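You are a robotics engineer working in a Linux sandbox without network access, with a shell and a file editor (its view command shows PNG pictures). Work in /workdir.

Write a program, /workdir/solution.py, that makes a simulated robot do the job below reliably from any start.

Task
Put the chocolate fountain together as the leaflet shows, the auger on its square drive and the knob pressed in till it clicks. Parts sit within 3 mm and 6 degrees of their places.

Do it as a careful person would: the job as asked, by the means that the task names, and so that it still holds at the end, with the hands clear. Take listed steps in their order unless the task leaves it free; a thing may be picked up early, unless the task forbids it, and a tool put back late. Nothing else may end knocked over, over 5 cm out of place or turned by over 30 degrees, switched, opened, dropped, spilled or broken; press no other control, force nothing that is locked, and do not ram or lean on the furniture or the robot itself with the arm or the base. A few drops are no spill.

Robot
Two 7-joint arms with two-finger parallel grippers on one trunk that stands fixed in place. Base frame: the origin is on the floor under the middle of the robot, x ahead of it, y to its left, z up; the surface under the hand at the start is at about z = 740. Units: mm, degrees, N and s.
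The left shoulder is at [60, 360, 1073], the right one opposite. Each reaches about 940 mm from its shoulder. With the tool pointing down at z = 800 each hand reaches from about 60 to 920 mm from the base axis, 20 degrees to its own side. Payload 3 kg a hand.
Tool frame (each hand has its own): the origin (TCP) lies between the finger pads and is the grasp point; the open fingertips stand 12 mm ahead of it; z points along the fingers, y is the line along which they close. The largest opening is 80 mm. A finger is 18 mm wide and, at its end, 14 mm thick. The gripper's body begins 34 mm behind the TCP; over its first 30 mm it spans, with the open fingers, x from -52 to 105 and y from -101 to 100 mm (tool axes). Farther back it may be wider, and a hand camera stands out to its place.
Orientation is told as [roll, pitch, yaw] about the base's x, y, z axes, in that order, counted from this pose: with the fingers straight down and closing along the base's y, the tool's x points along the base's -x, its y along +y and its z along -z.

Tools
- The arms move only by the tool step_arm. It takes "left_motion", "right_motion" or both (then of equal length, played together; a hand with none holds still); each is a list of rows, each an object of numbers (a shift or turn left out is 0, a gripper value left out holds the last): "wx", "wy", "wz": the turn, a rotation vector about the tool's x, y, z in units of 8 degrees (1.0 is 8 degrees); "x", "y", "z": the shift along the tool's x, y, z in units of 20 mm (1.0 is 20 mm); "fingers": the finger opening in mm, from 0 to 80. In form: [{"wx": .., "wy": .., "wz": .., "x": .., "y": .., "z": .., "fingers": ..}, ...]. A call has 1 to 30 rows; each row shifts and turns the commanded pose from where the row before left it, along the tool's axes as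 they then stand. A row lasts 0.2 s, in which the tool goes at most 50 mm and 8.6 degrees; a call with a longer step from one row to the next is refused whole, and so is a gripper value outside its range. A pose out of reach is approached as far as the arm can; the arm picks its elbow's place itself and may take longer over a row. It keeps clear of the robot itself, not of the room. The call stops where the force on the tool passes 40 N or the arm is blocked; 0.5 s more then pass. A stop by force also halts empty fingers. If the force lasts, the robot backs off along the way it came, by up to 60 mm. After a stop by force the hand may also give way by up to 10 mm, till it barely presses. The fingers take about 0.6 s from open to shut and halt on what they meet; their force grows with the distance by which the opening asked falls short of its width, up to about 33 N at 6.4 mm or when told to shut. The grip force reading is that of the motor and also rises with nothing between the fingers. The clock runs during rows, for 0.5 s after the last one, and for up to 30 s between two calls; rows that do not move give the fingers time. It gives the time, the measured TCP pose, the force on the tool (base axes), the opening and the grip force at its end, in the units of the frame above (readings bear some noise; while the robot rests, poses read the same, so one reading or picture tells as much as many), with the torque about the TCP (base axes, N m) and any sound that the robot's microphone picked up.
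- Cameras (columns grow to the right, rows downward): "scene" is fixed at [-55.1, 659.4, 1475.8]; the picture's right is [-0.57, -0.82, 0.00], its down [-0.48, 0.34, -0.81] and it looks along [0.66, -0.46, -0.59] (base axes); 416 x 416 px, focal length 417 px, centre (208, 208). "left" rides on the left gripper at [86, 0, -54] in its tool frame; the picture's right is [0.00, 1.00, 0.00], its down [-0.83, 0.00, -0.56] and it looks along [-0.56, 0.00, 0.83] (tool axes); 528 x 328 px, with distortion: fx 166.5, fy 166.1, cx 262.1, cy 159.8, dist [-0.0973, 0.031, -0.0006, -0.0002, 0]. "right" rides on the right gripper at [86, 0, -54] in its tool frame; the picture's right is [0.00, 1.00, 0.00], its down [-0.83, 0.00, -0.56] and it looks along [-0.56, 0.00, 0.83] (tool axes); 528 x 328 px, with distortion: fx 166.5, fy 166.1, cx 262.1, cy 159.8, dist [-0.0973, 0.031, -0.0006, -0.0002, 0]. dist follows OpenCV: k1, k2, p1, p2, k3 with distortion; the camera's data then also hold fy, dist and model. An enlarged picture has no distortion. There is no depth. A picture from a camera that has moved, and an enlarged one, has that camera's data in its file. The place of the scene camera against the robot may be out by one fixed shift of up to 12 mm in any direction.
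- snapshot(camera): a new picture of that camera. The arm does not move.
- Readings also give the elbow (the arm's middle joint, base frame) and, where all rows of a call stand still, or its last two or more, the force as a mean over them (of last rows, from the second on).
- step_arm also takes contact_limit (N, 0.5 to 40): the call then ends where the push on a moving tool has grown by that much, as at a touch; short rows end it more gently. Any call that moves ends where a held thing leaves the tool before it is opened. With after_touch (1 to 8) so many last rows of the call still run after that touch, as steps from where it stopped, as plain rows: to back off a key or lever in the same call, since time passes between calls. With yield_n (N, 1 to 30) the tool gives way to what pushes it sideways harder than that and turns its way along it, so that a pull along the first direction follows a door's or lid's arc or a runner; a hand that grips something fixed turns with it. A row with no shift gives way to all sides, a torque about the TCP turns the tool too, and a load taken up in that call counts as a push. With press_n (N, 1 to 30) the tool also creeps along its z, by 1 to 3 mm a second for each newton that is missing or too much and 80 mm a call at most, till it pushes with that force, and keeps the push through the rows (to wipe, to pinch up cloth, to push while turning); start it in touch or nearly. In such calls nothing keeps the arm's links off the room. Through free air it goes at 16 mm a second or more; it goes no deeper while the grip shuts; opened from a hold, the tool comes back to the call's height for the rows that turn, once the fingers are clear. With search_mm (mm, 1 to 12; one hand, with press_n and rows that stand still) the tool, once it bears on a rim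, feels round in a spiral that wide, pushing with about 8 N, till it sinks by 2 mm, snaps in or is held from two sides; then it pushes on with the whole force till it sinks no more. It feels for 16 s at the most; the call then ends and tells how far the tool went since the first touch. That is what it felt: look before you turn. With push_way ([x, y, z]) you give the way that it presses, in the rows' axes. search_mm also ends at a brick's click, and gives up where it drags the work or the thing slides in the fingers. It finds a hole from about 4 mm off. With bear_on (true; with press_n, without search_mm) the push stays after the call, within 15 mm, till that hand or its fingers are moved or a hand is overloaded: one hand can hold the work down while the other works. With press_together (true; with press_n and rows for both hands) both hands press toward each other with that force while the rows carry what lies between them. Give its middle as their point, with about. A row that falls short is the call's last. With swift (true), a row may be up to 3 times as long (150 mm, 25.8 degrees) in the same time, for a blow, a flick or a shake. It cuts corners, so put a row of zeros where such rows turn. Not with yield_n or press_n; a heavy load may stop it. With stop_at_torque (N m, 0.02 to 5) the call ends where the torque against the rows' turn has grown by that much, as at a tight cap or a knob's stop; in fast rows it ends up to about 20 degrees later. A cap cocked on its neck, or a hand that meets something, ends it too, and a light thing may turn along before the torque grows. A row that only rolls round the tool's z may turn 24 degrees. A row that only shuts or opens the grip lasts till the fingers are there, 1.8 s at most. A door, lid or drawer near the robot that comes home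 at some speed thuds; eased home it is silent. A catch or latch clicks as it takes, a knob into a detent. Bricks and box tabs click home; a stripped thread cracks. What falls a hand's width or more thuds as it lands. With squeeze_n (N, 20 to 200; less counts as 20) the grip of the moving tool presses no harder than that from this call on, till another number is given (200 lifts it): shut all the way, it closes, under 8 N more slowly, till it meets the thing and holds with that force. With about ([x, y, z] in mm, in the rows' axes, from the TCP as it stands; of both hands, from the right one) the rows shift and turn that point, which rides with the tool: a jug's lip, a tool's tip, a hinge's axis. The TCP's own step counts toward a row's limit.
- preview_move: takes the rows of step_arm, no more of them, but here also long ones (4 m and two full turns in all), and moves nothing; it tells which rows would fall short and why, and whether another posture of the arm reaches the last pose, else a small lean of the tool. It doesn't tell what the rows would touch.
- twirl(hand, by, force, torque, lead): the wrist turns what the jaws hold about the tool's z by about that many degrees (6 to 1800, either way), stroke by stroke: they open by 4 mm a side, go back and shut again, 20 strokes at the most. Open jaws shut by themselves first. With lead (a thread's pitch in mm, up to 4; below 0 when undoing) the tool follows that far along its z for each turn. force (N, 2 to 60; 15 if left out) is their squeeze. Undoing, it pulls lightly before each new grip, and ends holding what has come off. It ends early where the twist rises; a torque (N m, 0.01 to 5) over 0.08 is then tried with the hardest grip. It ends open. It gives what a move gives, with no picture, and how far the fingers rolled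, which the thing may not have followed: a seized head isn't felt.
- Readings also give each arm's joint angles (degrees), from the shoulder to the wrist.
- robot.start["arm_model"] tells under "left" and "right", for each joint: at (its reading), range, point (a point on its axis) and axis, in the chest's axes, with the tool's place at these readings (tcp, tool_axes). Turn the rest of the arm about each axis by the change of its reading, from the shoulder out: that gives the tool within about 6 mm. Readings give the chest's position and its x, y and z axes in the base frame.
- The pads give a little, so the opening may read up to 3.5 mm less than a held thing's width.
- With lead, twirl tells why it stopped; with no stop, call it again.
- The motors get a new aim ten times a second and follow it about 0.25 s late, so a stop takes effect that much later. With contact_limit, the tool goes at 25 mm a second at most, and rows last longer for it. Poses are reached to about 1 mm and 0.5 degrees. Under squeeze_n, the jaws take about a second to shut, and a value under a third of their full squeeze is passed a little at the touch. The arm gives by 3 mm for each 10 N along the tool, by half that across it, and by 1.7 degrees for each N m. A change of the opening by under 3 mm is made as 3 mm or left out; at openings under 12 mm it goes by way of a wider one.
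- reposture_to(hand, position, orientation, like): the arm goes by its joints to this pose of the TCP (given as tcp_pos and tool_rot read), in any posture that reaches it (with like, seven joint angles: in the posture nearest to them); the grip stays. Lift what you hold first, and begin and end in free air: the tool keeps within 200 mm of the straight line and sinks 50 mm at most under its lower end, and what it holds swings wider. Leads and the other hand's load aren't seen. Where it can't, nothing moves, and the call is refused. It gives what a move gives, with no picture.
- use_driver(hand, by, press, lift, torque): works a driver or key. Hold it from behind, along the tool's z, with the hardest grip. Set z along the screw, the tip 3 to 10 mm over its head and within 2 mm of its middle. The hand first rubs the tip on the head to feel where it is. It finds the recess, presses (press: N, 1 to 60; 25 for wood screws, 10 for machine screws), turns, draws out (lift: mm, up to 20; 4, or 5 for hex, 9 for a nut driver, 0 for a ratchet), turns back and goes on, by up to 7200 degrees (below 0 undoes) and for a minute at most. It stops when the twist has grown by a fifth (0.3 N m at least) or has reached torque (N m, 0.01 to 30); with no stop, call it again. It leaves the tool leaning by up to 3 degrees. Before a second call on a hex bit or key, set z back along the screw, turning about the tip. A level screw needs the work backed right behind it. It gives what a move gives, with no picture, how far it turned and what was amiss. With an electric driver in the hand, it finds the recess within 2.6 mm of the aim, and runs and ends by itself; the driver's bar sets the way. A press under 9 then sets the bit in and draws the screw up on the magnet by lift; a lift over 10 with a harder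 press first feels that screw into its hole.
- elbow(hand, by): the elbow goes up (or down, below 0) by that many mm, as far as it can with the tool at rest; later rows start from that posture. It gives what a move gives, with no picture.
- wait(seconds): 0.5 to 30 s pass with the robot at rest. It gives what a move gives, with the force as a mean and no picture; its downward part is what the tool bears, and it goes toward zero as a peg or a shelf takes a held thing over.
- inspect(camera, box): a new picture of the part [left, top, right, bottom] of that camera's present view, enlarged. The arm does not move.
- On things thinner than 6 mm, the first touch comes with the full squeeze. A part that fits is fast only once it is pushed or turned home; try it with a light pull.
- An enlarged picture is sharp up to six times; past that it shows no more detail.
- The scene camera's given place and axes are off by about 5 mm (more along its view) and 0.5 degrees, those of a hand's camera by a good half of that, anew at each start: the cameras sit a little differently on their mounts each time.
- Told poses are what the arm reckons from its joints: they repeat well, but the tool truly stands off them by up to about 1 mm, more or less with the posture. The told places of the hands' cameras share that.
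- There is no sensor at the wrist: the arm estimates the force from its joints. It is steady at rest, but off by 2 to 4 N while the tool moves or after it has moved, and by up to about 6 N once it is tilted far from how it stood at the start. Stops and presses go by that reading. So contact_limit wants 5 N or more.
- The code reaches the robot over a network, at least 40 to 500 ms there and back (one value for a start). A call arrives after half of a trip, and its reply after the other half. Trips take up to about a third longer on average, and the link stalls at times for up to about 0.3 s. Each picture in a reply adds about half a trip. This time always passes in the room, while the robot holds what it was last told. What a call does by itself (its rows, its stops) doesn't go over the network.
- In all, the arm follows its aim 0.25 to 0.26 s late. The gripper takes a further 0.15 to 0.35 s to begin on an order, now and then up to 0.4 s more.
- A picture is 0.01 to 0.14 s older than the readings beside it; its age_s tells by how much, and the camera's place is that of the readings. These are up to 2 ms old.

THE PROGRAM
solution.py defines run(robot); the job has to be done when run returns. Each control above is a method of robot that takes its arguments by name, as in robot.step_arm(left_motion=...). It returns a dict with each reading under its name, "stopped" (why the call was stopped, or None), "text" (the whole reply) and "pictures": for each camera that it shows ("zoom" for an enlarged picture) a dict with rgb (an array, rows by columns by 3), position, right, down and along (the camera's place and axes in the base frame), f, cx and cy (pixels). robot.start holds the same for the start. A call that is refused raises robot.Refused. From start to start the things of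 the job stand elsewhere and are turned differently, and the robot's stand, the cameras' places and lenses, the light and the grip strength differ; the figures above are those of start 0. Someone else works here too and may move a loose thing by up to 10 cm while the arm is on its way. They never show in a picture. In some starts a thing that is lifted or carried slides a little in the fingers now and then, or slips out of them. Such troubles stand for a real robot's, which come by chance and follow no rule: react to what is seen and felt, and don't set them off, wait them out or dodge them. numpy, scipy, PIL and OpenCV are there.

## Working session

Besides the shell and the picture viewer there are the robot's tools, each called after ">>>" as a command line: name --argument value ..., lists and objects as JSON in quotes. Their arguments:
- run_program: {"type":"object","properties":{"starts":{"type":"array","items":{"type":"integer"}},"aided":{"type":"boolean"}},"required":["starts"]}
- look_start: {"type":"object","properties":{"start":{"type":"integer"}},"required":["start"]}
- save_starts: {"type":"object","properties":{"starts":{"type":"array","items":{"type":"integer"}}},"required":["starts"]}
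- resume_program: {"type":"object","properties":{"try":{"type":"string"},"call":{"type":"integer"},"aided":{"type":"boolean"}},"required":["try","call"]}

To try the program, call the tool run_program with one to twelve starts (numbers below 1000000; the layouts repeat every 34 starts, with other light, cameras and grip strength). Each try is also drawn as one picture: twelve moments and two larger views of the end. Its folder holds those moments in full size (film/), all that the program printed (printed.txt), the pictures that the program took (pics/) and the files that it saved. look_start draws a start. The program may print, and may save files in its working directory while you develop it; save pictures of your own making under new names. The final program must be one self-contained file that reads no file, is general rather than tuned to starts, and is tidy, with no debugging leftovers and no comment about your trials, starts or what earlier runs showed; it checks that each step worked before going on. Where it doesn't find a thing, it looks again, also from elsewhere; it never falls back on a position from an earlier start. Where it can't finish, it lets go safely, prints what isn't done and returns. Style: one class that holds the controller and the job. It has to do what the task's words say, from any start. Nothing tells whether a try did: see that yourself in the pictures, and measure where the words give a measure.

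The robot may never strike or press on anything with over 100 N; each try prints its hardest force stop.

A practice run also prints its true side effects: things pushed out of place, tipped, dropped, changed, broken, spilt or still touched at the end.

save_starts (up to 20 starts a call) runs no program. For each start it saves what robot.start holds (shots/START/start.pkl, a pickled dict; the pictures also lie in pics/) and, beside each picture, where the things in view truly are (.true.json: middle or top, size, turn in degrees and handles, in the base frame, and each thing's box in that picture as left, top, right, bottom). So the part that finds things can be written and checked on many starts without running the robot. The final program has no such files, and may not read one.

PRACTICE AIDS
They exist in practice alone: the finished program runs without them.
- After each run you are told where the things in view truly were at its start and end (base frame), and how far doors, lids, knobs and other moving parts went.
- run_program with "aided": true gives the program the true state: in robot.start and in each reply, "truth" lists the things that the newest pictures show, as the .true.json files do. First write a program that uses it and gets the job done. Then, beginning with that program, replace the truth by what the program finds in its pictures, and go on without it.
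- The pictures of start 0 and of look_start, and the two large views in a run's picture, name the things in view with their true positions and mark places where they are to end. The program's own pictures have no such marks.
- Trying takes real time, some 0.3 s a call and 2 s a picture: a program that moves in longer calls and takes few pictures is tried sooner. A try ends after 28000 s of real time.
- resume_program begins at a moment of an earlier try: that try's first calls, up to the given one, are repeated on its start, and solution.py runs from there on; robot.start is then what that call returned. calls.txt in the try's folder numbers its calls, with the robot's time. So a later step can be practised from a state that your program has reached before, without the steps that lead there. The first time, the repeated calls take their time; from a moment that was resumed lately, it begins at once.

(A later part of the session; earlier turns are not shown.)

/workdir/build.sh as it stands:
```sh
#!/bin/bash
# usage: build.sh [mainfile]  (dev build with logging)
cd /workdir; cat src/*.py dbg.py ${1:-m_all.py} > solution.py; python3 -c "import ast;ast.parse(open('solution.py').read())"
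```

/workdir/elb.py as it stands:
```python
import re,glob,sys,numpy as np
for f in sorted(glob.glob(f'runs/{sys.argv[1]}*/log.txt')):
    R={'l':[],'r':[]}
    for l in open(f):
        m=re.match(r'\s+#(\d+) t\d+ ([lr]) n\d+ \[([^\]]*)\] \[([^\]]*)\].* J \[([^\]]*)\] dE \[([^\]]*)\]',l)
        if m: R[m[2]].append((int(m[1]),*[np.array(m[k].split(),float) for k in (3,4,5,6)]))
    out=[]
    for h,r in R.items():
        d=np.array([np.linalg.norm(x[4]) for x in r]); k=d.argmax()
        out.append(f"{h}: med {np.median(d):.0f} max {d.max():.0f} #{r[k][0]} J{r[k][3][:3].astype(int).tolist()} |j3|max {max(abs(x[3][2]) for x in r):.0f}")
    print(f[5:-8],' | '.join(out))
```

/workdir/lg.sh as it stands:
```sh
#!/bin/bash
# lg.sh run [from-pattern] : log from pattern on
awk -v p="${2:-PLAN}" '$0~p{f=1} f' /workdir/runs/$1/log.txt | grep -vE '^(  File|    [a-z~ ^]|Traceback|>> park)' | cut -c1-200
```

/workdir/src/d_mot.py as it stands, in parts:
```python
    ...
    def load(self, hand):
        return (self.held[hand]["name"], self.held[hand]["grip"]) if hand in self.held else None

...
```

```bash
cd /workdir && cat off.py t_refit.py ov.py mkres.py; ls; ls runs | tail -30
```

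```text
import numpy as np,cv2,json,glob,pickle,types,time,os
np.set_printoptions(suppress=True,linewidth=170,precision=2)
src=''.join(open(f).read() for f in sorted(glob.glob('/workdir/src/*.py')))
exec(compile(src,'src','exec'))
from lay import layout
def loadpic(f):
    p=json.load(open(f[:-4]+'.json')); p={k:(np.array(v,float) if isinstance(v,list) else v) for k,v in p.items()}
    p['rgb']=cv2.imread(f)[:,:,::-1].copy(); return p
def ctl(i=0):
    return Fountain(types.SimpleNamespace(start=pickle.load(open(f'/workdir/shots/{i}/start.pkl','rb'))))
def mkview(c,f,hand,opening=80):
    v=c.develop(hand,loadpic(f)); v['tool']=v['told']@np.linalg.inv(c.mount[hand]); v['opening']=opening; return v
def overlay(c,name,frame,v,scale=2,gain=1):
    im=cv2.resize(np.clip(v['rgb'][:,:,::-1]*float(gain),0,255).astype(np.uint8),None,fx=scale,fy=scale,interpolation=cv2.INTER_CUBIC)
    for u in (c.edges(name,frame,v)[1]+.5)*scale-.5: cv2.circle(im,(int(round(u[0])),int(round(u[1]))),1,(0,255,0),-1)
    return im
# refit logged measurements of given names with the present source; print error to truth
from ov import *
import sys
def entries(pattern,names):
    for d in sorted(glob.glob(pattern)):
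        if not os.path.exists(d+'/log.pkl'): continue
        for e in logviews(d)['log']:
            if e['name'] in names and e['truth'] and e['file']: yield d,e
def refit(c,e):
    v=restore(c,e); F,q=c.seek(e['name'],v,e['frames'],e['reach'],e['freedom'],**e['k']); return v,F,q
if __name__=='__main__':
    c=ctl(0)
    E=[(d,e) for d,e in entries('runs/016*',['large tier','middle tier','small tier']) if np.linalg.norm(middle_of(e['name'],e['frames'][len(e['frames'])//2])-e['truth']['centre'])<14]
    res={}
    for var in ('old','walls','walls+foot','walls+foot+rim','walls+rim'):
        for n,(b,r) in {'large tier':(23,68),'middle tier':(20,56),'small tier':(17,44)}.items():
            s=tier_shape(b,r); col=b+3.5; s['rings']=[(b,32,DARK_IN),(col,32,ANY)]; s['walls']=[]
            if 'walls' in var: s['walls']=[(col,19,32,ANY)]
            if 'foot' in var: s['rings'].append((col,19,ANY))
            if 'rim' in var: s['rings'].append((r,0.5,ANY))
            SHAPES[n]=s
        for d,e in E:
            v,F,q=refit(c,e); err=middle_of(e['name'],F)-e['truth']['centre']
            res.setdefault((d[-6:],e['n'],e['name'][:3],'H' if e['held'] else ('C' if F[2,3]>800 else 'T'),round(Rotation.from_matrix((v['tool']@DOWN)[:3,:3]).as_euler('xyz',degrees=True)[1])),[]).append(f"q{q:.2f} {np.hypot(*err[:2]):4.1f} {err[2]:4.1f} l{lean(F):3.1f}")
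    for k,v in res.items(): print(*k,'|',' | '.join(v))
# usage: ov.py rundir cols scale n1 n2 ... (call numbers) | name=xxx
from off import *
import sys
def logviews(d):
    L=pickle.load(open(d+'/log.pkl','rb')); files=sorted(glob.glob(d+'/pics/*.json'))
    J=[(f,json.load(open(f))) for f in files if 'true' not in f]
    for e in L['log']:
        v=e['view']
        e['file']=next((f[:-5]+'.png' for f,j in J if abs(j['f']-v['f'])<1e-6 and np.allclose(j['position'],v['position']) and np.allclose(j['along'],v['along']) and abs(j['cx']-v['cx'])<1e-6),None)
    return L
def restore(c,e):
    v=c.develop(e['view']['hand'],loadpic(e['file'])); v.update({k:x for k,x in e['view'].items() if k!='noise'}); c.place=dict(e['place']); c.held=e['held']; c.lost=set(); c.stack=['base'] if e['name']!='base' else []; return v
if __name__=='__main__':
    d=sys.argv[1]; cols=int(sys.argv[2]); sc=float(sys.argv[3]); sel=sys.argv[4:]
    c=ctl(0); ims=[]
    for e in logviews(d)['log']:
        if str(e['n']) in sel or e['name'] in sel:
            v=restore(c,e); o=overlay(c,e['name'],e['F'],v,sc,max(1,90/v['rgb'].mean()))[::-1,::-1].copy()
            cv2.putText(o,f"#{e['n']} {e['name']} q{e['q']:.2f}",(3,14),0,.5,(0,255,255)); ims.append(cv2.resize(o,(int(528*sc),int(328*sc))))
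    while len(ims)%cols: ims.append(ims[0]*0)
    cv2.imwrite('/tmp/m.png',np.vstack([np.hstack(ims[i:i+cols]) for i in range(0,len(ims),cols)]))
# mkres.py rundir mainfile : build with the state that this run ended in
import sys,pickle,numpy as np,subprocess,glob
S=pickle.load(open(sys.argv[1]+'/log.pkl','rb'))['state']
P=pickle.load(open('/workdir/shots/%s/start.pkl'%sys.argv[1].split('start')[-1],'rb'))
def pl(x):
    if isinstance(x,dict): return {k:pl(v) for k,v in x.items()}
    if isinstance(x,np.ndarray): return x.tolist()
    if isinstance(x,(list,set,tuple)): return [pl(v) for v in x]
    if isinstance(x,np.generic): return x.item()
    return x
for p in P['pictures'].values(): p['rgb']=None
P={k:v for k,v in P.items() if k not in('text','truth')}
open('/tmp/m_res.py','w').write('STATE=%r\nSTART=%r\n'%(pl(S),pl(P))+'''
_init=Fountain.__init__
def _init2(self,robot):
    now=robot.start
    for p in START['pictures'].values(): p['rgb']=np.zeros((328,528,3),np.uint8)
    robot.start=START; _init(self,robot); self.reading=now
    for h in SIDE: self.yaw[h]=self.pose_for(h,self.tool(h))[5]
Fountain.__init__=_init2
'''+open(sys.argv[2]).read())
subprocess.run(['/workdir/build.sh','/tmp/m_res.py'])
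build.sh
cal0.npy
cal0.py
dbg.py
e1.py
e2.py
e3.py
e4.py
ed.py
elb.py
elb2.py
fk.py
lay.py
layouts.txt
lg.sh
lib0.py
m1.py
m2.py
m3.py
m4.py
m5.py
m_all.py
m_emu.py
m_emu2.py
meas.py
mk.sh
mkres.py
mock.py
mont.py
off.py
ov.py
pics
qs.py
runs
shots
show.py
slips.py
sm.sh
solution.py
src
start0
t_all.py
t_aug.py
t_fall.py
t_fit.py
t_id.py
t_k.py
t_k2.py
t_knob.py
t_knob2.py
t_knob3.py
t_leaf.py
t_perch.py
t_plan.py
t_refit.py
t_route.py
t_shift.py
t_sunk.py
t_sweep.py
t_top.py
t_tub.py
t_var.py
t_why.py
vis0.py
022_start18
022_start19
022_start20
022_start21
022_start22
022_start23
022_start48
022_start49
022_start50
022_start51
022_start52
022_start53
023_start54
023_start55
023_start56
023_start57
023_start68
023_start69
024_start55
025_start70
025_start71
025_start72
025_start73
025_start74
025_start75
025_start76
025_start77
025_start89
025_start91
026_start89
```

```bash
cd /workdir && python3 elb.py 025; cat elb2.py; python3 elb2.py 025_start89 l | head -60
```

```text
025_start70 l: med 51 max 194 #58 J[-24, 46, 66] |j3|max 66 | r: med 113 max 184 #47 J[-61, -56, 33] |j3|max 134
025_start71 l: med 107 max 184 #55 J[-60, -56, 33] |j3|max 127 | r: med 145 max 234 #238 J[-58, -44, 89] |j3|max 134
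025_start72 l: med 51 max 183 #59 J[-24, 44, 64] |j3|max 64 | r: med 108 max 194 #48 J[-62, -57, 34] |j3|max 137
025_start73 l: med 114 max 302 #128 J[-142, 70, 135] |j3|max 143 | r: med 172 max 266 #155 J[-57, -52, 83] |j3|max 126
025_start74 l: med 104 max 295 #325 J[-144, 69, 135] |j3|max 140 | r: med 135 max 201 #177 J[-130, -56, 125] |j3|max 135
025_start75 l: med 74 max 170 #52 J[-19, 53, 60] |j3|max 60 | r: med 135 max 317 #215 J[-140, 72, 134] |j3|max 135
025_start76 l: med 74 max 228 #86 J[-20, 55, 71] |j3|max 71 | r: med 110 max 318 #229 J[-140, 72, 134] |j3|max 135
025_start77 l: med 63 max 139 #50 J[-43, 27, 68] |j3|max 68 | r: med 115 max 306 #267 J[-142, 70, 134] |j3|max 134
025_start89 l: med 64 max 178 #53 J[-26, 47, 62] |j3|max 62 | r: med 127 max 322 #223 J[-140, 73, 133] |j3|max 140
025_start91 l: med 177 max 375 #299 J[-132, 81, 131] |j3|max 135 | r: med 123 max 306 #225 J[-142, 70, 134] |j3|max 134
import re,sys,numpy as np
last=None
for l in open(f'runs/{sys.argv[1]}/log.txt'):
    m=re.match(r'\s+#(\d+) t\d+ ([lr]) n\d+ \[([^\]]*)\] \[([^\]]*)\].* J \[([^\]]*)\] dE \[([^\]]*)\]',l)
    if m and m[2]==sys.argv[2]:
        p,r,j,d=[np.array(m[k].split(),float).round().astype(int) for k in (3,4,5,6)]
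        if last is None or abs(j-last)[:3].max()>9: print(m[1],*p,'|',*r[1:],'| J',*j,'| dE',*d); last=j
13 640 141 1050 | 12 0 | J 12 21 9 92 1 79 20 | dE 4 11 -1
21 641 399 1051 | 12 0 | J -3 14 -1 101 -1 77 -4 | dE 0 -1 0
27 340 468 1080 | 0 0 | J -12 -48 -9 158 -7 69 -15 | dE -14 40 -2
43 605 66 988 | 0 42 | J 5 19 25 108 -9 55 76 | dE 17 31 -2
45 611 65 854 | 0 42 | J 9 32 20 110 -16 40 80 | dE 23 44 -4
47 609 65 853 | 0 -38 | J -5 36 35 110 -30 44 9 | dE 42 83 -17
49 605 65 987 | 0 -88 | J -18 26 52 107 -25 58 -44 | dE 46 79 -17
51 606 64 854 | 0 -128 | J -17 42 49 109 -43 48 -74 | dE 61 121 -39
53 606 66 888 | 0 162 | J -26 47 62 108 -50 57 -140 | dE 78 148 -62
56 609 186 861 | 5 -99 | J -25 32 45 119 -40 46 -53 | dE 33 104 -23
57 612 306 836 | 10 0 | J -23 30 28 118 -18 47 17 | dE 5 68 -8
67 610 134 915 | 10 -30 | J -12 30 39 108 -22 61 7 | dE 31 73 -13
68 712 93 869 | 10 -30 | J 1 52 31 75 -27 71 6 | dE 26 62 -15
70 607 65 870 | 10 -30 | J -3 38 36 102 -26 59 14 | dE 42 79 -18
86 782 196 916 | 0 -15 | J -8 48 30 75 -25 63 10 | dE 14 62 -13
93 636 82 963 | 0 -18 | J -8 27 38 104 -20 55 21 | dE 32 62 -10
108 339 470 1079 | 0 0 | J -32 -48 9 158 7 69 -28 | dE 18 -41 -2
133 502 -104 883 | 0 -45 | J 9 38 41 105 -32 49 21 | dE 74 71 -22
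134 578 -183 838 | 0 -45 | J 24 59 34 71 -34 60 17 | dE 54 53 -21
143 579 -182 1016 | 0 -45 | J 22 48 40 64 -30 77 14 | dE 49 42 -18
144 633 -40 1016 | 0 -30 | J 5 35 39 84 -23 68 17 | dE 44 57 -15
146 606 66 1016 | 0 -30 | J -11 20 43 106 -16 60 9 | dE 30 53 -7
157 340 470 1080 | 0 0 | J -34 -48 11 158 9 70 -30 | dE 23 -50 -3
224 763 336 821 | 0 -89 | J -15 48 21 88 -21 48 -75 | dE 1 56 -8
232 645 440 808 | 0 1 | J -11 31 3 118 -3 31 -5 | dE -1 7 -1
238 649 456 821 | 45 62 | J -20 48 2 85 27 84 31 | dE -2 5 -1
247 646 456 1067 | 0 59 | J -5 8 -4 109 1 63 49 | dE 0 -3 0
248 625 264 1065 | -22 -16 | J 6 -4 4 132 5 30 -10 | dE 0 -1 0
249 606 70 1066 | -45 -90 | J 14 7 5 117 55 53 -104 | dE 1 4 0
259 607 66 1051 | 0 -90 | J 26 13 2 104 -1 62 -62 | dE 1 2 0
274 338 469 1077 | 0 0 | J -8 -48 -12 158 -9 70 -13 | dE -19 56 -4
```

```bash
cd /workdir && python3 elb2.py 025_start89 r | head -70; cat runs/024_start55/printed.txt | head -60
```

```text
1 640 -140 1050 | 12 0 | J 12 21 9 92 1 79 21 | dE 5 -11 -1
24 641 -400 1049 | 12 0 | J -3 14 0 101 0 77 -4 | dE 0 0 0
28 605 66 987 | 0 -32 | J 30 30 10 89 -6 61 73 | dE 11 -14 -1
30 603 65 854 | 0 -32 | J 31 40 8 93 -7 47 74 | dE 13 -17 -1
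32 605 65 853 | 0 48 | J 19 43 22 92 -20 49 1 | dE 35 -46 -8
34 606 67 988 | 0 98 | J 9 35 36 88 -22 64 -47 | dE 44 -54 -13
36 605 65 852 | 0 138 | J 8 48 37 91 -34 53 -82 | dE 59 -78 -24
38 606 65 889 | 0 -152 | J 0 49 49 91 -42 60 -147 | dE 75 -96 -40
41 472 -202 984 | 0 104 | J -32 -18 53 144 19 49 -97 | dE -27 76 -10
42 340 -470 1080 | 0 0 | J -57 -54 30 157 25 75 -45 | dE 80 139 -34
109 863 -56 960 | -24 15 | J -135 -66 132 54 49 52 -10 | dE -23 65 -30
118 739 -14 1146 | -24 37 | J -116 -34 128 79 39 58 -30 | dE -30 78 -21
119 612 30 1144 | -24 60 | J -98 -15 127 102 30 51 -43 | dE -27 45 -6
126 604 63 993 | -24 60 | J -104 -27 137 108 46 36 -54 | dE -46 64 -14
132 338 -471 1078 | 0 0 | J -144 69 135 155 -41 87 18 | dE -26 -272 -109
158 783 -224 838 | 0 15 | J -23 64 51 75 -51 65 18 | dE 18 -117 -51
167 784 -221 1042 | 0 15 | J -24 52 60 66 -44 83 14 | dE 28 -93 -41
168 684 -13 1042 | 0 45 | J -12 50 65 75 -45 82 6 | dE 69 -98 -51
179 578 -418 842 | 15 0 | J -62 43 59 119 -43 62 23 | dE -23 -165 -55
188 578 -416 1079 | 15 0 | J -81 24 85 109 -23 85 12 | dE -2 -113 -24
189 545 102 1019 | 14 105 | J 1 50 69 82 -55 91 -33 | dE 108 -81 -59
202 796 38 833 | -24 30 | J 1 73 47 62 -61 41 23 | dE 40 -86 -42
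211 794 38 1012 | -24 30 | J -2 59 55 63 -54 55 19 | dE 48 -79 -41
212 606 63 1013 | -24 90 | J -27 58 79 100 -49 54 -28 | dE 125 -163 -111
223 340 -470 1079 | 0 0 | J -140 73 133 154 -44 91 22 | dE -18 -294 -129
clock: 400.6
left_tcp_pos: [341.1, 471.3, 1080.6]
left_tool_rot: [0.2, 0.2, -0.3]
left_ft_force: [0.5, 1.7, 0.8]
left_ft_torque: [0.03, 0.12, -0.07]
left_grip_width: 79.4
left_grip_force: 0.1
left_joint angles: [-35.6, -47.7, 12.5, 157.7, 9.6, 69.7, -30.8]
left_elbow: [-75.8, 241.0, 1345.1]
right_tcp_pos: [788.7, 36.6, 848.0]
right_tool_rot: [0.2, -21.5, 14.9]
right_ft_force: [0.6, -0.8, -1.4]
right_ft_torque: [0.25, 0.05, 0.08]
right_grip_width: 79.8
right_grip_force: 0.0
right_joint angles: [-121.6, -72.3, 129.9, 63.0, 55.9, 44.7, -6.6]
right_elbow: [280.0, -123.0, 1118.9]
right joints allow a turn about the tool's z of: [130.0, -220.0]
the right forearm leant on something, up to 27 N
chest position: [-0.2, -0.2, 1072.9]
chest axes: [[1.0, 0.0, 0.0001], [0.0, 1.0, 0.0001], [-0.0001, -0.0001, 1.0]]
stops so far: 1
stopped in row 6 (right hand): the arm was blocked (forearm on something outside); the commanded pose is now the measured one
```

```bash
cd /workdir && cat runs/026_start89/printed.txt | head -70; ls runs/026_start89
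```

```text
right start 325.2 ([794.9, 37.9, 769.0], [3.3, 80.4, 45.3, 56.3, -63.3, 38.4, 22.4], [377.2, -283.0, 1068.0]) None ["right joints allow a turn about the tool's z of: [100.0, -230.0]", 'the right forearm leant on something, up to 9 N']
left elbow 326.1 ([340.3, 470.1, 1080.3], [-33.9, -47.9, 11.0, 158.0, 8.8, 69.5, -29.5], [-81.0, 247.1, 1345.3]) None ['left hand out of reach, approached as far as the arm can: row 1']
left away 328.0 ([249.8, 750.4, 950.0], [-48.3, -8.7, -16.1, 148.2, -3.2, 40.2, -61.7], [63.2, 398.0, 1397.0]) None []
right elbow 329.7 ([803.1, 31.3, 776.9], [13.5, 72.3, 22.7, 58.6, -33.5, 29.5, 12.9], [368.0, -252.8, 1096.9]) stopped (right hand): the arm was blocked (forearm on something outside); the commanded pose is now the measured one ['right hand out of reach, approached as far as the arm can: row 1', 'the right forearm leant on something, up to 45 N', 'hardest press of base, trunk or arm so far: 44 N', 'stopped (right hand): the arm was blocked (forearm on something outside); the commanded pose is now the measured one']
right elbow 330.9 ([803.9, 31.0, 780.4], [17.4, 70.4, 15.9, 59.6, -23.4, 27.6, 8.6], [363.1, -241.0, 1104.0]) None ['right hand out of reach, approached as far as the arm can: row 1', 'the right forearm leant on something, up to 21 N', 'hardest press of base, trunk or arm so far: 44 N']
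left back 333.8 ([500.1, 400.7, 1149.5], [-8.9, -21.0, 3.1, 129.1, 1.3, 72.0, -6.3], [25.0, 350.0, 1398.0]) None ['the right forearm leant on something, up to 23 N', 'hardest press of base, trunk or arm so far: 44 N']
calls.txt
film
film.png
pics
printed.txt
s.pkl
solution.py
```

```bash
cd /workdir && grep -h "^LOW knob" runs/02[0-5]*/log.txt | sort | uniq -c | sort -k5,5n -k7,7n; grep -h "^LOW" runs/02[0-5]*/log.txt | grep -v knob | awk '{k=$2; if($3=="tier") k=$2" "$3; print k, $(NF-3), $NF}' | sort | uniq -c; grep -c search_mm runs/02[0-5]*/log.txt | grep -v ":0"
```

```text
      1 LOW knob slide 0 height 1.0
      2 LOW knob slide 0 height 1.0 True
      1 LOW knob slide 0 height 1.1
      1 LOW knob slide 0 height 1.1 True
      1 LOW knob slide 0 height 1.2
      1 LOW knob slide 0 height 1.2 True
      1 LOW knob slide 0 height 1.3
      1 LOW knob slide 0 height 1.3 True
      2 LOW knob slide 0 height 1.4 True
      1 LOW knob slide 0 height 1.6 True
      1 LOW knob slide 0 height 2.0
      1 LOW knob slide 0 height 2.0 True
      1 LOW knob slide 2 height 1.4
      1 LOW knob slide 2 height 1.7
      1 LOW knob slide 2 height 1.7 True
      1 LOW knob slide 2 height 1.8
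      3 LOW knob slide 2 height 1.8 True
      1 LOW knob slide 2 height 2.1 True
      1 LOW knob slide 2 height 2.2 True
      1 LOW knob slide 2 height 2.3 True
      1 LOW knob slide 2 height 2.5
      2 LOW knob slide 2 height 2.5 True
      1 LOW knob slide 2 height 2.9 True
      1 LOW knob slide 2 height 3.1 True
      1 LOW knob slide 2 height 4.4
     13 auger 0 False
     27 auger 0 True
      1 auger slide -0.1
      2 auger slide -0.2
      1 auger slide 0.1
      1 auger slide 0.2
      1 auger slide 0.3
      1 auger slide 0.6
      1 auger slide 0.8
      1 auger slide 0.9
      1 auger slide 1.2
      1 auger slide 1.5
      1 auger slide 1.6
     30 basin 0 True
      1 basin slide -0.2
      1 basin slide -0.3
      1 basin slide 0.1
      1 basin slide 0.2
      1 basin slide 0.3
      1 basin slide 0.4
      2 basin slide 0.5
      2 basin slide 0.6
      1 basin slide 1.6
      1 basin slide 1.9
      6 column 0 False
     26 column 0 True
      2 column slide 0.5
      1 column slide 0.8
      1 column slide 0.9
      1 column slide 1.0
      1 column slide 1.5
      2 column slide 1.6
      1 column slide 1.7
      2 column slide 2.1
     21 crown 0 True
      2 crown slide -0.0
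      2 crown slide -0.1
      2 crown slide -0.6
      1 crown slide 0.3
      1 crown slide 0.5
      1 crown slide 0.7
      1 crown slide 0.9
     21 large tier 64 True
      3 large tier 68 True
      2 large tier slide 63.3
      1 large tier slide 64.0
      1 large tier slide 64.1
      1 large tier slide 64.4
      1 large tier slide 64.5
      1 large tier slide 64.6
      2 large tier slide 64.9
      1 large tier slide 65.0
      1 large tier slide 65.1
      2 middle tier 24 True
     21 middle tier 28 True
      1 middle tier slide 24.2
      1 middle tier slide 27.3
      3 middle tier slide 27.5
      1 middle tier slide 28.2
      1 middle tier slide 28.3
      1 middle tier slide 28.4
      1 middle tier slide 28.9
      1 middle tier slide 29.2
     23 small tier 0 True
      1 small tier slide -0.0
      1 small tier slide -0.2
      1 small tier slide -0.5
      1 small tier slide -0.7
      2 small tier slide -0.8
      2 small tier slide 0.1
      1 small tier slide 0.2
      1 small tier slide 0.3
runs/020_start36/log.txt:1
runs/020_start46/log.txt:2
runs/022_start23/log.txt:3
runs/022_start48/log.txt:6
runs/023_start56/log.txt:11
runs/025_start70/log.txt:1
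runs/025_start71/log.txt:1
runs/025_start72/log.txt:1
runs/025_start74/log.txt:1
```

```bash
cd /workdir && ./lg.sh 025_start74 "PLAN knob" | tail -60 | cut -c1-190
```

```text
   #291 t485 l n2 [ 696.6  -62.4 1001.1] [  0.5 -15.  -89.1] F [-2.2  2.7 24.4] w 0.0 J [ -6  54  58  73 -36  64 -41] dE [ 64  93 -47]  
   #292 t486 l n2 [ 696.3  -62.2 1001.1] [  0.6 -15.  -89.1] F [-1.9  2.2 25.5] w 0.0 J [ -6  54  58  74 -36  64 -41] dE [ 65  94 -47]  
   #293 t487 l n2 [ 696.4  -62.3 1001.1] [  0.6 -15.  -89.1] F [-1.8  2.6 28.5] w 0.0 J [ -6  54  58  74 -36  64 -41] dE [ 64  94 -47]  
   #294 t488 l n2 [ 696.3  -62.3 1001.1] [  0.7 -15.1 -89.2] F [-1.4  2.4 30.1] w 0.0 J [ -6  54  58  74 -36  64 -41] dE [ 65  94 -47]  
   #295 t489 l n2 [ 696.4  -62.3 1001. ] [  0.7 -15.1 -89.2] F [-1.7  2.5 31.6] w 0.0 J [ -6  54  58  74 -36  64 -41] dE [ 65  94 -47]  
   #296 t490 l n2 [ 696.4  -62.3 1001. ] [  0.8 -15.1 -89.2] F [-2.3  3.2 34.8] w 0.0 J [ -6  54  58  74 -36  63 -41] dE [ 65  94 -47]  
   #297 t491 l n5 [ 697.   -61.9 1028.9] [  0.  -14.8 -89.1] F [ 1.   1.3 -0.7] w 0.0 J [ -5  53  58  71 -34  67 -42] dE [ 61  87 -42]  
   #298 t493 l n3 [ 696.6  -62.4 1051.2] [  0.4 -15.1 -89.1] F [-0.7  2.5 -0.7] w 0.0 J [ -5  52  60  69 -34  70 -42] dE [ 62  85 -43]  
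   #299 t494 l n3 [ 696.3  -62.4 1050.8] [  0.5 -15.1 -89.2] F [-0.4  1.7 -0.5] w 79.8 J [ -5  52  60  70 -34  69 -42] dE [ 62  86 -43]  
!! press_knob the knob didn't click
>> fit knob
>> press_knob left
   #300 t496 l n4 [ 693.8  -30.1 1044.2] [  0.2 -30.3 -89.5] F [-0.8  2.1 -1.1] w 79.8 J [-22  53  69  86 -28  53 -47] dE [ 76 132 -69]  
  #301 seek knob l q0.31 [693.4 -60.8 952.2] lean 0.7 yaw 90.8 d [-0.3 -3.5 -5.2] truth d[-1.4 -4.7 -5.3] yaw -178.0 tilt 90 0.2s
!! press_knob the knob doesn't stand in the crown
>> fit knob
>> press_knob left
   #302 t499 l n10 [ 694.   -56.7 1051.3] [  -0.2    0.1 -119.2] F [-0.6  1.5 -1.4] w 79.8 J [  7  55  55  54 -43  88 -71] dE [ 44  52 -29]  
  #303 seek knob l q0.43 [698.7 -58.2 958.6] lean 2.8 yaw 90.8 d [ 5.  -0.8  1.3] truth d[ 3.4 -1.3  1.1] yaw -178.0 tilt 90 0.2s
!! press_knob the knob doesn't stand in the crown
>> fit knob
>> press_knob left
   #304 t501 l n4 [ 700.8  -45.1 1049.7] [   0.2  -15.1 -119.3] F [-0.4  1.8 -1.2] w 79.8 J [ -2  58  62  58 -34  83 -75] dE [ 49  70 -39]  
  #305 seek knob l q0.38 [694.1 -50.8 960.2] lean 0.1 yaw 90.8 d [0.3 6.5 2.8] truth d[-0.9  5.2  2.7] yaw -178.0 tilt 90 0.2s
!! press_knob the knob doesn't stand in the crown
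>> fit knob
>> press_knob left
   #306 t504 l n8 [ 683.3  -67.7 1049.3] [   0.1   15.  -134.2] F [0.4 1.  0. ] w 79.8 J [  9  52  54  61 -54  87 -79] dE [ 53  55 -29]  
  #307 seek knob l q0.40 [696.  -61.6 953.6] lean 2.4 yaw 90.8 d [ 2.3 -4.2 -3.7] truth d[ 1.8 -5.7 -3.9] yaw -178.0 tilt 90 0.2s
!! press_knob the knob doesn't stand in the crown
>> fit knob
>> press_knob left
   #308 t506 l n6 [ 693.6  -56.8 1051.5] [   0.     0.  -149.1] F [ 0.1  0.3 -0.2] w 79.8 J [   5   57   59   54  -46   88 -100] dE [ 48  57 -34]  
  #309 seek knob l q0.30 [694.3 -57.4 961.5] lean 2.7 yaw 90.8 d [ 0.6 -0.   4.1] truth d[-1.5 -0.9  3.9] yaw -178.0 tilt 90 0.2s
!! press_knob the knob doesn't stand in the crown
>> fit knob
>> press_knob left
   #310 t508 l n6 [ 680.3  -62.3 1049.5] [  -0.2   14.8 -164.5] F [-0.7  1.6 -0.2] w 79.8 J [  -1   48   59   74  -55   76 -105] dE [ 71  78 -40]  
  #311 seek knob l q0.47 [693.  -54.7 958.2] lean 1.8 yaw 90.8 d [-0.7  2.6  0.8] truth d[-1.6  0.9  0.7] yaw -178.0 tilt 90 0.2s
   #312 t510 l n3 [ 680.3  -62.3 1049.5] [  -0.2   14.8 -164.4] F [-0.7  1.8 -0.1] w 0.0 J [  -1   48   59   74  -55   76 -105] dE [ 71  78 -40]  
   #313 t512 l n4 [ 698.7  -53.3 1018.3] [  -0.2   14.8 -164.4] F [-1.3  2.4  0.6] w 0.0 J [  -1   52   59   73  -58   74 -105] dE [ 69  82 -44]  
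   #314 t513 l n2 [ 697.9  -54.4 1018.2] [  -0.2   14.8 -164.4] F [-1.4  1.9  0.4] w 0.0 J [  -1   52   59   73  -58   74 -105] dE [ 68  81 -44]  
   #315 t515 l n9 [ 698.5  -54.7 1007.7] [   0.2   15.1 -164.3] F [-0.1  1.8  1.2] w 0.0 J [  -1   52   58   74  -59   72 -104] dE [ 69  83 -44] {'contact_limit': 5} 
   #316 t516 l n2 [ 698.3  -54.8 1005.5] [   0.2   15.1 -164.3] F [-1.   2.2  1.4] w 0.0 J [  -1   52   58   74  -59   72 -104] dE [ 69  84 -45]  
   #317 t517 l n2 [ 698.3  -54.7 1004.7] [   0.2   15.1 -164.3] F [-1.1  2.3  1. ] w 0.0 J [  -1   52   58   74  -59   72 -104] dE [ 70  84 -45]  
   #318 t519 l n5 [ 698.3  -54.  1054.6] [   0.2   15.1 -164.3] F [-1.1  1.4 -0.3] w 0.0 J [   0   50   59   70  -56   76 -107] dE [ 66  75 -40]  
   #319 t521 l n3 [ 698.3  -54.1 1054.9] [   0.2   15.1 -164.3] F [-1.1  1.3 -0.3] w 80.0 J [   0   50   59   70  -56   76 -107] dE [ 66  75 -40]  
!! press_knob the knob didn't click
>> fit knob
>> press_knob left
   #320 t523 l n6 [ 694.2  -57.4 1050.8] [   0.     0.  -179.4] F [-0.3  0.6 -0.6] w 80.0 J [   5   58   61   54  -48   89 -130] dE [ 49  57 -36]  
  #321 seek knob l q0.27 [692.5 -52.4 959.5] lean 6.4 yaw 90.8 d [-1.2  5.   2.2] truth d[-2.5  1.4  1.9] yaw -178.0 tilt 90 0.2s
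!! press_knob the knob doesn't stand in the crown
>> fit knob
>> press_knob left
   #322 t525 l n6 [ 679.5  -54.4 1050.3] [  0.1  15.  165.7] F [-1.3  0.5  0.6] w 80.0 J [ -11   50   68   81  -57   68 -133] dE [ 87 102 -58]  
  #323 seek knob l q0.38 [694.3 -60.2 961.1] lean 1.1 yaw 90.8 d [ 0.6 -2.8  3.7] truth d[-0.8 -3.8  3.6] yaw -178.0 tilt 90 0.2s
!! press_knob the knob doesn't stand in the crown
   #324 t529 l n16 [ 510.   208.4 1064.9] [ -0.1   7.6 -97.1] F [-0.5  1.1  0.3] w 80.0 J [-88  27 116 130 -34  70 -52] dE [ 58 118 -29]  
   #325 t533 l n16 [ 340.3  469.5 1079.6] [-0.3 -0.2 -0.1] F [0.8 1.3 0.2] w 80.0 J [-144   69  135  155  -41   87   18] dE [ -24  273 -108]  
```

```bash
cd /workdir && ./lg.sh 025_start74 "PLAN knob" | grep -v "^   #2[89][0-9]\|^   #3" | head -75 | cut -c1-175 | sed -E 's/ J \[.*dE \[[^]]*\]//'; ./lg.sh 023_start56 | grep -E "^(LOW|!!|PLAN|EMU)" | cut -c1-120 | head -50
```

```text
PLAN knob left [817.4 342.4 757.    0.    0.  -79. ] merit -1 gap 0 39
>> pick
   #217 t351 l n3 [818.4 343.4 821.9] [  0.1   0.  -83.8] F [-0.6  1.  -0.4] w 57.0  
   #218 t352 l n4 [817.  342.3 787.4] [ -0.1   0.  -78.9] F [ 0.6  1.5 -0.5] w 57.0  
  #219 seek knob l q0.74 [798.4 339.3 751. ] lean 90.0 yaw -170.4 d [-38.2  -6.9   0. ] truth d[-0.4  0.5  0. ] yaw -170.0 tilt 90 0.6s
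   #220 t356 l n9 [817.9 342.8 757. ] [ -0.1   0.  -80.5] F [1.  1.4 1. ] w 57.0 {'contact_limit': 8} 
   #221 t358 l n3 [817.8 342.8 756.9] [ -0.1   0.  -80.5] F [1.  1.3 1. ] w 38.1  
   #222 t359 l n6 [817.8 343.  796.7] [ -0.1   0.  -80.5] F [-0.4  1.2  0.3] w 38.1  
>> set_down left
   #223 t369 l n10 [719.9 159.9 807. ] [  0.   -0.3 -20.7] F [-0.8  1.7  0. ] w 38.1  
   #224 t370 l n3 [719.5 160.4 782.5] [  0.2   0.2 -20.2] F [-0.3  2.3 -0.3] w 38.1  
   #225 t373 l n13 [720.3 160.3 756.6] [  0.2   0.2 -20.2] F [-0.1  1.9 -1.4] w 38.1 {'contact_limit': 6} STOP stopped in row 
   #226 t374 l n3 [720.3 160.3 756.6] [  0.2   0.2 -20.2] F [-0.2  1.9 -1.5] w 50.1  
   #227 t376 l n4 [719.2 160.8 802.1] [  0.2   0.2 -20.2] F [ 0.1  1.5 -0.1] w 50.1  
   #228 t377 l n3 [719.2 160.7 802. ] [  0.2   0.2 -20.2] F [ 0.2  1.5 -0.2] w 80.0  
   #229 t382 l n21 [727.1 176.4 821.5] [ 0.1 45.3 70.3] F [-0.6  2.5 -1.6] w 80.0  
  #230 seek knob l q0.70 [720.9 140.9 751. ] lean 90.0 yaw -109.9 d [ -6.3 -37.7  -0. ] truth d[ 0.6  1.2 -0. ] yaw -20.0 tilt 90 1.3s
   #231 t385 l n2 [733.7 176.2 821.7] [ 0.  44.8 69.6] F [ 0.7  3.6 -2. ] w 80.0  
  #232 seek knob l q0.76 [720.8 140.8 751. ] lean 90.0 yaw -110.2 d [-13.4 -36.7  -0. ] truth d[ 0.5  1.1 -0. ] yaw -20.0 tilt 90 1.2s
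PLAN knob left [733.7 175.8 756.8   0.   45.   69.8] merit 26 gap 12 22
>> pick
   #233 t388 l n3 [733.8 176.2 821.9] [-0.1 44.8 69.6] F [ 0.7  3.7 -2. ] w 40.0  
   #234 t390 l n4 [732.9 175.7 786.5] [-0.1 44.8 69.6] F [ 1.   2.3 -0.5] w 40.0  
  #235 seek knob l q0.81 [721.2 140.7 751. ] lean 90.0 yaw -109.5 d [-13.1 -36.7   0. ] truth d[0.7 1.1 0. ] yaw -20.0 tilt 90 0.5s
   #236 t393 l n9 [734.1 175.5 757.3] [ 0.2 45.4 70.7] F [ 1.   2.4 -1.5] w 40.0 {'contact_limit': 8} 
   #237 t394 l n3 [734.1 175.4 757.3] [ 0.2 45.3 70.7] F [ 1.   2.3 -1.4] w 20.6  
   #238 t396 l n6 [734.5 175.6 797.1] [ 0.2 45.4 70.7] F [-0.2  2.8 -1.3] w 20.6  
>> put left
  #239 seek knob l q0.85 [721.7 140.3 791. ] lean 90.5 yaw -109.9 d [-0.4 -0.5  0.2] truth d[ 0.3  1.6 -0.1] yaw -21.0 tilt 90 0.2s
   #240 t400 l n10 [ 733.6  175.1 1065.6] [ 0.1 -0.1 71.2] F [ 0.3  1.  -0.4] w 20.6  
   #241 t404 l n16 [ 713.6   61.8 1064.3] [ -0.4 -22.7  -9.1] F [-1.   1.2  0.5] w 20.6  
   #242 t407 l n16 [ 692.2  -51.9 1065. ] [ -0.6 -45.2 -90.4] F [-0.8  2.6 -2.4] w 20.6  
  #243 seek crown l q0.89 [693.7 -57.3 953.1] lean 0.0 yaw 15.0 d [0.7 1.1 0.1] truth d[-0.3  1.7  0.6] yaw 58.0 tilt 0 0.2s
   #244 t409 l n2 [ 693.6  -51.4 1040. ] [ -0.7 -44.7 -89.8] F [-0.3  2.5 -2. ] w 20.6  
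  #245 seek knob l q0.71 [ 694.3  -53.6 1001. ] lean 10.1 yaw 90.7 d [ 0.8  3.9 -1.4] truth d[ 0.2  0.9 -0.8] yaw 124.0 tilt 1 0.4s
   #246 t411 l n3 [ 693.7  -48.2 1024.5] [ -1.4 -55.  -89.1] F [-0.6  3.5 -1.6] w 20.6  
   #247 t414 l n11 [ 692.8  -48.4 1002.4] [ -1.1 -55.2 -89.3] F [ 1.3  4.  -2.1] w 20.6 {'contact_limit': 7} STOP stopped i
   #248 t431 l n2 [696.4 -52.1 998.1] [ -1.1 -55.3 -89.3] F [-0.3  4.9  6.1] w 20.6 {'press_n': 8, 'search_mm': 4, 'push_wa
LOW knob slide 2 height 2.9 True
   #249 t433 l n3 [696.5 -52.2 998. ] [ -1.3 -55.2 -89.2] F [-0.7  2.4 -2.4] w 32.5  
   #250 t434 l n4 [ 696.2  -52.4 1039.1] [ -1.3 -55.2 -89.2] F [-0.1  3.3 -3.4] w 32.5  
   #251 t436 l n3 [ 696.1  -52.6 1039. ] [ -1.3 -55.2 -89.2] F [-0.1  3.2 -3.4] w 80.0  
>> press_knob left
   #252 t439 l n10 [ 693.5  -58.1 1051.4] [  0.1   0.  -89.1] F [-0.1  1.7 -0.5] w 80.0  
  #253 seek knob l q0.49 [694.4 -59.4 953.8] lean 0.5 yaw 90.8 d [ 0.7 -2.1 -3.5] truth d[-0.5 -3.6 -3.7] yaw -178.0 tilt 90 0.2s
   #254 t441 l n3 [ 693.4  -58.1 1051.3] [  0.1  -0.1 -89.1] F [ 0.   1.8 -0.4] w 0.0  
   #255 t442 l n4 [ 694.6  -59.1 1013.2] [  0.1  -0.1 -89.1] F [0.2 1.6 0.2] w 0.0  
   #256 t445 l n10 [ 694.1  -60.  1000.7] [  0.1  -0.1 -89.1] F [-0.6  2.7 -0.6] w 0.0 {'contact_limit': 5} 
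   #257 t446 l n2 [694.  -60.5 999.4] [  0.1  -0.1 -89.1] F [-0.8  1.4  2. ] w 0.0  
   #258 t447 l n2 [693.9 -60.6 999.4] [  0.1  -0.1 -89.1] F [-0.7  1.4  3.6] w 0.0  
   #259 t448 l n2 [694.3 -60.4 999.4] [  0.2  -0.1 -89.2] F [-1.3  0.8  4.9] w 0.0  
   #260 t449 l n2 [694.3 -60.7 999.4] [  0.2  -0.1 -89.1] F [-1.5  2.   7.9] w 0.0  
   #261 t450 l n2 [694.4 -60.7 999.3] [  0.3  -0.1 -89.1] F [-1.5  2.4  9.4] w 0.0  
   #262 t451 l n2 [694.7 -60.7 999.3] [  0.4  -0.1 -89.1] F [-1.5  2.7 12.6] w 0.0  
   #263 t452 l n2 [694.9 -60.6 999.4] [  0.1  -0.4 -89.1] F [-1.6  0.7 13.3] w 0.0  
   #264 t453 l n2 [694.7 -60.6 999.3] [  0.2  -0.4 -89.1] F [-1.2  1.2 16.9] w 0.0  
   #265 t454 l n2 [694.3 -60.6 999.3] [  0.3  -0.4 -89.1] F [-1.   0.8 18.7] w 0.0  
   #266 t455 l n2 [694.7 -60.6 999.3] [  0.4  -0.4 -89.1] F [-0.9  1.9 22. ] w 0.0  
   #267 t456 l n2 [694.6 -60.7 999.3] [  0.4  -0.4 -89.1] F [-0.9  1.8 23.5] w 0.0  
   #268 t457 l n2 [695.1 -60.7 999.2] [  0.5  -0.4 -89. ] F [-1.1  2.5 26.9] w 0.0  
   #269 t458 l n2 [695.2 -60.7 999.1] [  0.6  -0.5 -89. ] F [-1.1  2.6 28.3] w 0.0  
   #270 t459 l n2 [695.5 -60.7 999.1] [  0.6  -0.5 -89. ] F [-1.2  3.  31.5] w 0.0  
   #271 t460 l n2 [695.7 -60.7 999.1] [  0.7  -0.4 -89. ] F [-1.4  3.3 33. ] w 0.0  
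   #272 t461 l n2 [695.6 -60.8 999.1] [  0.8  -0.5 -89. ] F [-1.6  3.4 36.1] w 0.0  
   #273 t463 l n5 [ 695.1  -60.4 1026.3] [ -0.3  -0.3 -89.1] F [-0.4  1.3  0.5] w 0.0  
   #274 t464 l n3 [ 695.8  -60.9 1049.3] [  0.9  -0.6 -89.1] F [-0.6  1.  -0.2] w 0.0  
   #275 t466 l n3 [ 695.6  -61.1 1049.2] [  0.9  -0.5 -89.1] F [-0.7  0.9 -0.2] w 79.6  
!! press_knob the knob didn't click
>> fit knob
>> press_knob left
   #276 t467 l n4 [ 693.8  -42.5 1050.1] [  0.2 -14.9 -89.1] F [ 0.4  1.3 -1.2] w 79.6  
  #277 seek knob l q0.48 [694.1 -57.3 954.3] lean 3.1 yaw 90.8 d [ 0.4  0.  -3.1] truth d[ 0.2 -1.4 -3.2] yaw -178.0 tilt 90 0.2s
   #278 t470 l n3 [ 693.4  -42.8 1050. ] [  0.2 -14.9 -89.1] F [ 0.3  1.2 -1.4] w 0.0  
   #279 t471 l n4 [ 696.5  -62.5 1014.4] [  0.  -14.8 -89.1] F [-0.1  2.  -0.7] w 0.0  
!! press_knob the knob didn't click
PLAN basin left [572.5 294.2 770.7   0.   10.   -0. ] merit 44 gap 38 59
EMU basin near d121 up92
!! put the basin slipped out of the fingers
PLAN basin right [529.6  97.5 770.7   0.   10.   60. ] merit 46 gap 23 59
LOW basin slide 0 height 0.6 True
PLAN auger left [793.6  72.3 887.6   0.  -12.  -14.7] merit 47 gap 44 20
!! put can't make out the drive
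LOW auger slide 0 height 16.3 False
LOW auger slide 0 height 16.4 False
LOW auger slide 0 height 15.3 False
LOW auger slide 0 height 19.8 False
LOW auger slide 0 height 14.3 False
!! put the auger doesn't go down to its seat
LOW auger slide 0 height 26.7 False
LOW auger slide 0 height 6.1 False
LOW auger slide 0 height 27.8 False
LOW auger slide 0 height 20.0 False
LOW auger slide 0 height 27.7 False
!! put the auger doesn't go down to its seat
PLAN auger left [793.6  72.9 887.6   0.  -12.  -14.7] merit 44 gap 44 20
!! pick the auger isn't where it was
PLAN auger left [793.2 175.6 756.    0.    0.  -33.9] merit 23 gap 22 20
PLAN auger left [698.5 486.3 756.8   0.   45.  115.8] merit 25 gap 16 20
!! pick the auger slipped out of the fingers
PLAN auger left [703.  477.  756.8   0.   45.  113.7] merit 28 gap 16 20
LOW auger slide 0 height 17.0 False
LOW auger slide 0 height -3.5 True
PLAN column right [ 741.8 -175.6  892.     0.     0.    15. ] merit 52 gap 43 33
LOW column slide 0 height 1.2 True
PLAN large tier left [ 470.4 -240.9  773.     0.     0.   -60. ] merit 52 gap 41 53
LOW large tier slide 64 height 64.8 True
PLAN middle tier right [ 920.6 -283.1  776.    -0.   -33.    -0. ] merit 29 gap 17 47
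!! put the middle tier slipped out of the fingers
PLAN middle tier right [ 918.3 -270.6  776.     0.   -33.    15. ] merit 30 gap 18 47
LOW middle tier slide 28 height 28.1 True
PLAN small tier right [ 565.3 -472.6  774.9   -0.    15.   -15. ] merit 49 gap 42 41
LOW small tier slide 0 height -0.0 True
PLAN crown left [668.6 127.  766.    0.    0.  -75. ] merit 48 gap 29 56
LOW crown slide 0 height -0.2 True
PLAN knob left [821.1 368.  757.    0.    0.   11.8] merit 19 gap 20 22
PLAN knob left [616.7 449.6 756.8  -0.   45.   12.3] merit 34 gap 16 22
LOW knob slide 2 height 2.5 True
```

```bash
cd /workdir && ./lg.sh 023_start56 "PLAN auger" | grep -E "seek|LOW|!!|search" | head -34 | cut -c1-175 | sed -E 's/ J \[.*dE \[[^]]*\]//'; echo; ./lg.sh 022_start48 "PLAN basin" | grep -E "^(LOW|!!|PLAN|EMU)" | cut -c1-100 | head -30; grep -h "seek drive" runs/023_start56/log.txt | cut -c1-150; python3 - <<'E'
import pickle
L=pickle.load(open('/workdir/runs/023_start56/log.pkl','rb')); print(L['truth']['base'])
E
```

```text
  #99 seek auger l q0.75 [794.1  71.7 762.2] lean 0.0 yaw -102.0 d [-0.7 -0.2  0.2] truth d[ 0.1 -0.3  0.2] yaw -102.0 tilt 0 0.3s
  #103 seek auger l q0.49 [792.4  72.3 801.6] lean 1.1 yaw -102.0 d [-2.5  0.7 -0.1] truth d[-0.1 -0.1 15.6] yaw -99.0 tilt 0 0.3s
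  #106 seek basin l q0.93 [635.8 -38.1 790.2] lean 0.0 yaw -30.1 d [0.3 0.2 0.2] truth d[-0.2 -0.1  0.2] yaw -50.0 tilt 0 0.2s
  #107 seek drive l q0.24 [635.3 -37.3 740.2] lean 0.0 yaw 0.9 d [-0.5  0.9 -0. ]  0.2s
!! put can't make out the drive
  #108 seek auger l q0.59 [637.1 -37.9 839.6] lean 2.7 yaw -90.4 d [ 2.  -0.4  0.9] truth d[-2.4  0.4 16.5] yaw -87.0 tilt 1 0.2s
  #110 seek basin l q0.90 [636.  -37.9 789.9] lean 0.0 yaw -30.1 d [ 0.3  0.2 -0.3] truth d[ 0.   0.1 -0.1] yaw -50.0 tilt 0 0.3s
  #111 seek drive l q0.80 [635.9 -37.  739.9] lean 0.0 yaw 89.5 d [-0.1  0.9 -0. ]  0.2s
  #113 seek auger l q0.65 [636.3 -36.  838.7] lean 0.9 yaw 179.5 d [0.2 1.3 0.1] truth d[ 0.   1.9 16.7] yaw -178.0 tilt 2 0.2s
   #116 t176 l n2 [636.8 -39.9 934.9] [  0.  -11.6 -93.2] F [-0.2 -0.4  5.7] w 19.1 {'press_n': 8, 'search_mm': 4, 'push_way': [0.20278729535651246, 0.003418125489716206, 0.97
LOW auger slide 0 height 16.3 False
   #124 t186 l n2 [637.6 -39.8 935. ] [  -0.7  -11.2 -103.1] F [-0.5 -0.3  0.2] w 19.0 {'press_n': 8, 'search_mm': 4, 'push_way': [0.19423435121997196, 0.008560339985467638, 0
LOW auger slide 0 height 16.4 False
   #133 t213 l n2 [638.1 -39.  933.9] [  0.  -11.4 -81. ] F [-1.8 -0.5  6.3] w 19.3 {'press_n': 8, 'search_mm': 4, 'push_way': [0.19423435121997196, 0.0017120888583051497, 0.9
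LOW auger slide 0 height 15.3 False
   #138 t226 l n2 [636.1 -38.  940.3] [  -0.2  -11.1 -119.8] F [-1.7 -1.6  0.4] w 19.2 {'press_n': 8, 'search_mm': 4, 'push_way': [0.19423435121997198, -1.3877787807814457e-17
LOW auger slide 0 height 19.8 False
   #144 t237 l n2 [637.  -39.1 932.9] [ -0.2 -10.  -67.5] F [-0.1  0.7 -0.6] w 19.2 {'press_n': 8, 'search_mm': 4, 'push_way': [0.19080899537654483, -0.0017132617680080675, 0.
LOW auger slide 0 height 14.3 False
!! put the auger doesn't go down to its seat
  #148 seek auger l q0.62 [635.8 -36.5 844.8] lean 1.2 yaw 179.5 d [ 1.1 -1.4  0.2] truth d[ 0.4  0.  14.7] yaw -173.0 tilt 0 0.2s
  #150 seek basin l q0.84 [636.  -38.1 789.2] lean 0.0 yaw -30.1 d [ 0.1 -1.2 -0.8] truth d[ 0.  -0.1 -0.8] yaw -50.0 tilt 0 0.3s
  #151 seek drive l q0.91 [636.  -37.5 739.2] lean 0.0 yaw 3.0 d [-0.   0.6  0. ]  0.2s
  #153 seek auger l q0.71 [636.7 -37.  837.8] lean 0.2 yaw 93.1 d [0.6 0.3 0. ] truth d[ 1.   0.  14.8] yaw 101.0 tilt 1 0.3s
   #158 t268 l n2 [634.9 -39.  944.3] [  -0.2  -10.4 -155.7] F [0.3 3.3 5.6] w 19.6 {'press_n': 8, 'search_mm': 4, 'push_way': [0.1890954429898913, -0.0, 0.9819587126964436]} 
LOW auger slide 0 height 26.7 False
   #165 t293 l n2 [634.5 -37.9 923.9] [  -0.5  -10.7 -166. ] F [1.4 2.9 6.2] w 19.6 {'press_n': 8, 'search_mm': 4, 'push_way': [0.19080899537654478, 0.001713261768008071, 0.98
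LOW auger slide 0 height 6.1 False
   #170 t316 l n2 [633.  -37.8 945. ] [   0.8  -10.6 -142.3] F [ 2.7 -0.9  6. ] w 19.6 {'press_n': 8, 'search_mm': 4, 'push_way': [0.19080899537654478, -6.938893903907228e-18,
LOW auger slide 0 height 27.8 False
   #176 t330 l n2 [632.  -42.8 938.4] [  -1.3  -10.8 -177.7] F [ 1.3  0.5 -0.6] w 19.6 {'press_n': 8, 'search_mm': 4, 'push_way': [0.20107792114596468, 0.006838669798893679, 0
LOW auger slide 0 height 20.0 False
   #182 t354 l n2 [629.7 -42.3 944.9] [   0.7  -11.2 -129.9] F [ 0.7 -3.7  6.4] w 19.6 {'press_n': 8, 'search_mm': 4, 'push_way': [0.19252196652590742, -0.0017126779217135901,
LOW auger slide 0 height 27.7 False

PLAN basin left [624.1 207.1 770.7   0.   10.  -15. ] merit 47 gap 38 59
LOW basin slide 0 height 1.5 True
PLAN auger left [783.7 139.5 886.    0.    0.  -14.8] merit 49 gap 50 20
EMU auger up d221 up24
!! pick the auger slipped out of the fingers
PLAN auger left [783.7 139.  886.    0.    0.  -45.2] merit 49 gap 50 20
LOW auger slide 0 height 0.1 True
PLAN column right [ 754.9 -128.3  892.     0.     0.    15. ] merit 52 gap 43 33
EMU column near d88 up251
!! put the column slipped out of the fingers
PLAN column right [840.7 -89.4 771.5  -8.   30.  137.5] merit -4 gap 22 51
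PLAN column right [ 748.4 -303.9  762.2    0.    45.   -66.8] merit 35 gap 22 33
!! put the fountain isn't where it was
LOW column slide 0 height 40.9 False
!! put the column doesn't go down to its seat
!! put the fountain isn't where it was
PLAN column right [ 427.6 -448.1  762.2    0.    45.    -6.4] merit 38 gap 22 33
LOW column slide 0 height 37.4 False
!! put the column doesn't go down to its seat
LOW column slide 0 height 41.8 False
!! put the column doesn't go down to its seat
LOW column slide 0 height 40.8 False
!! put the column doesn't go down to its seat
PLAN column left [405.3 110.5 762.2   0.   45.   83.2] merit 35 gap 22 33
LOW column slide 0 height 41.4 False
!! put the column doesn't go down to its seat
!! put the fountain isn't where it was
LOW column slide 0 height 26.7 False
!! put the column doesn't go down to its seat
  #39 seek drive r q0.81 [634.9 -37.3 740. ] lean 0.0 yaw 0.3 d [-0.2 -0.2  0. ]  0.2s
  #54 seek drive l q0.81 [635.7 -37.5 740. ] lean 0.0 yaw 90.0 d [-0.2  0.   0. ]  0.2s
  #107 seek drive l q0.24 [635.3 -37.3 740.2] lean 0.0 yaw 0.9 d [-0.5  0.9 -0. ]  0.2s
  #111 seek drive l q0.80 [635.9 -37.  739.9] lean 0.0 yaw 89.5 d [-0.1  0.9 -0. ]  0.2s
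  #151 seek drive l q0.91 [636.  -37.5 739.2] lean 0.0 yaw 3.0 d [-0.   0.6  0. ]  0.2s
  #251 seek drive l q0.93 [636.3 -36.9 739.8] lean 0.0 yaw 89.0 d [-0.   0.8  0. ]  0.2s
{'name': 'fountain base', 'centre': [636.0, -37.0, 778.0], 'size': [156.0, 156.0, 77.0], 'yaw': 1.0, 'tilt': 0, 'foot_top_z': [740.0, 817.0], 'n': 454}
```

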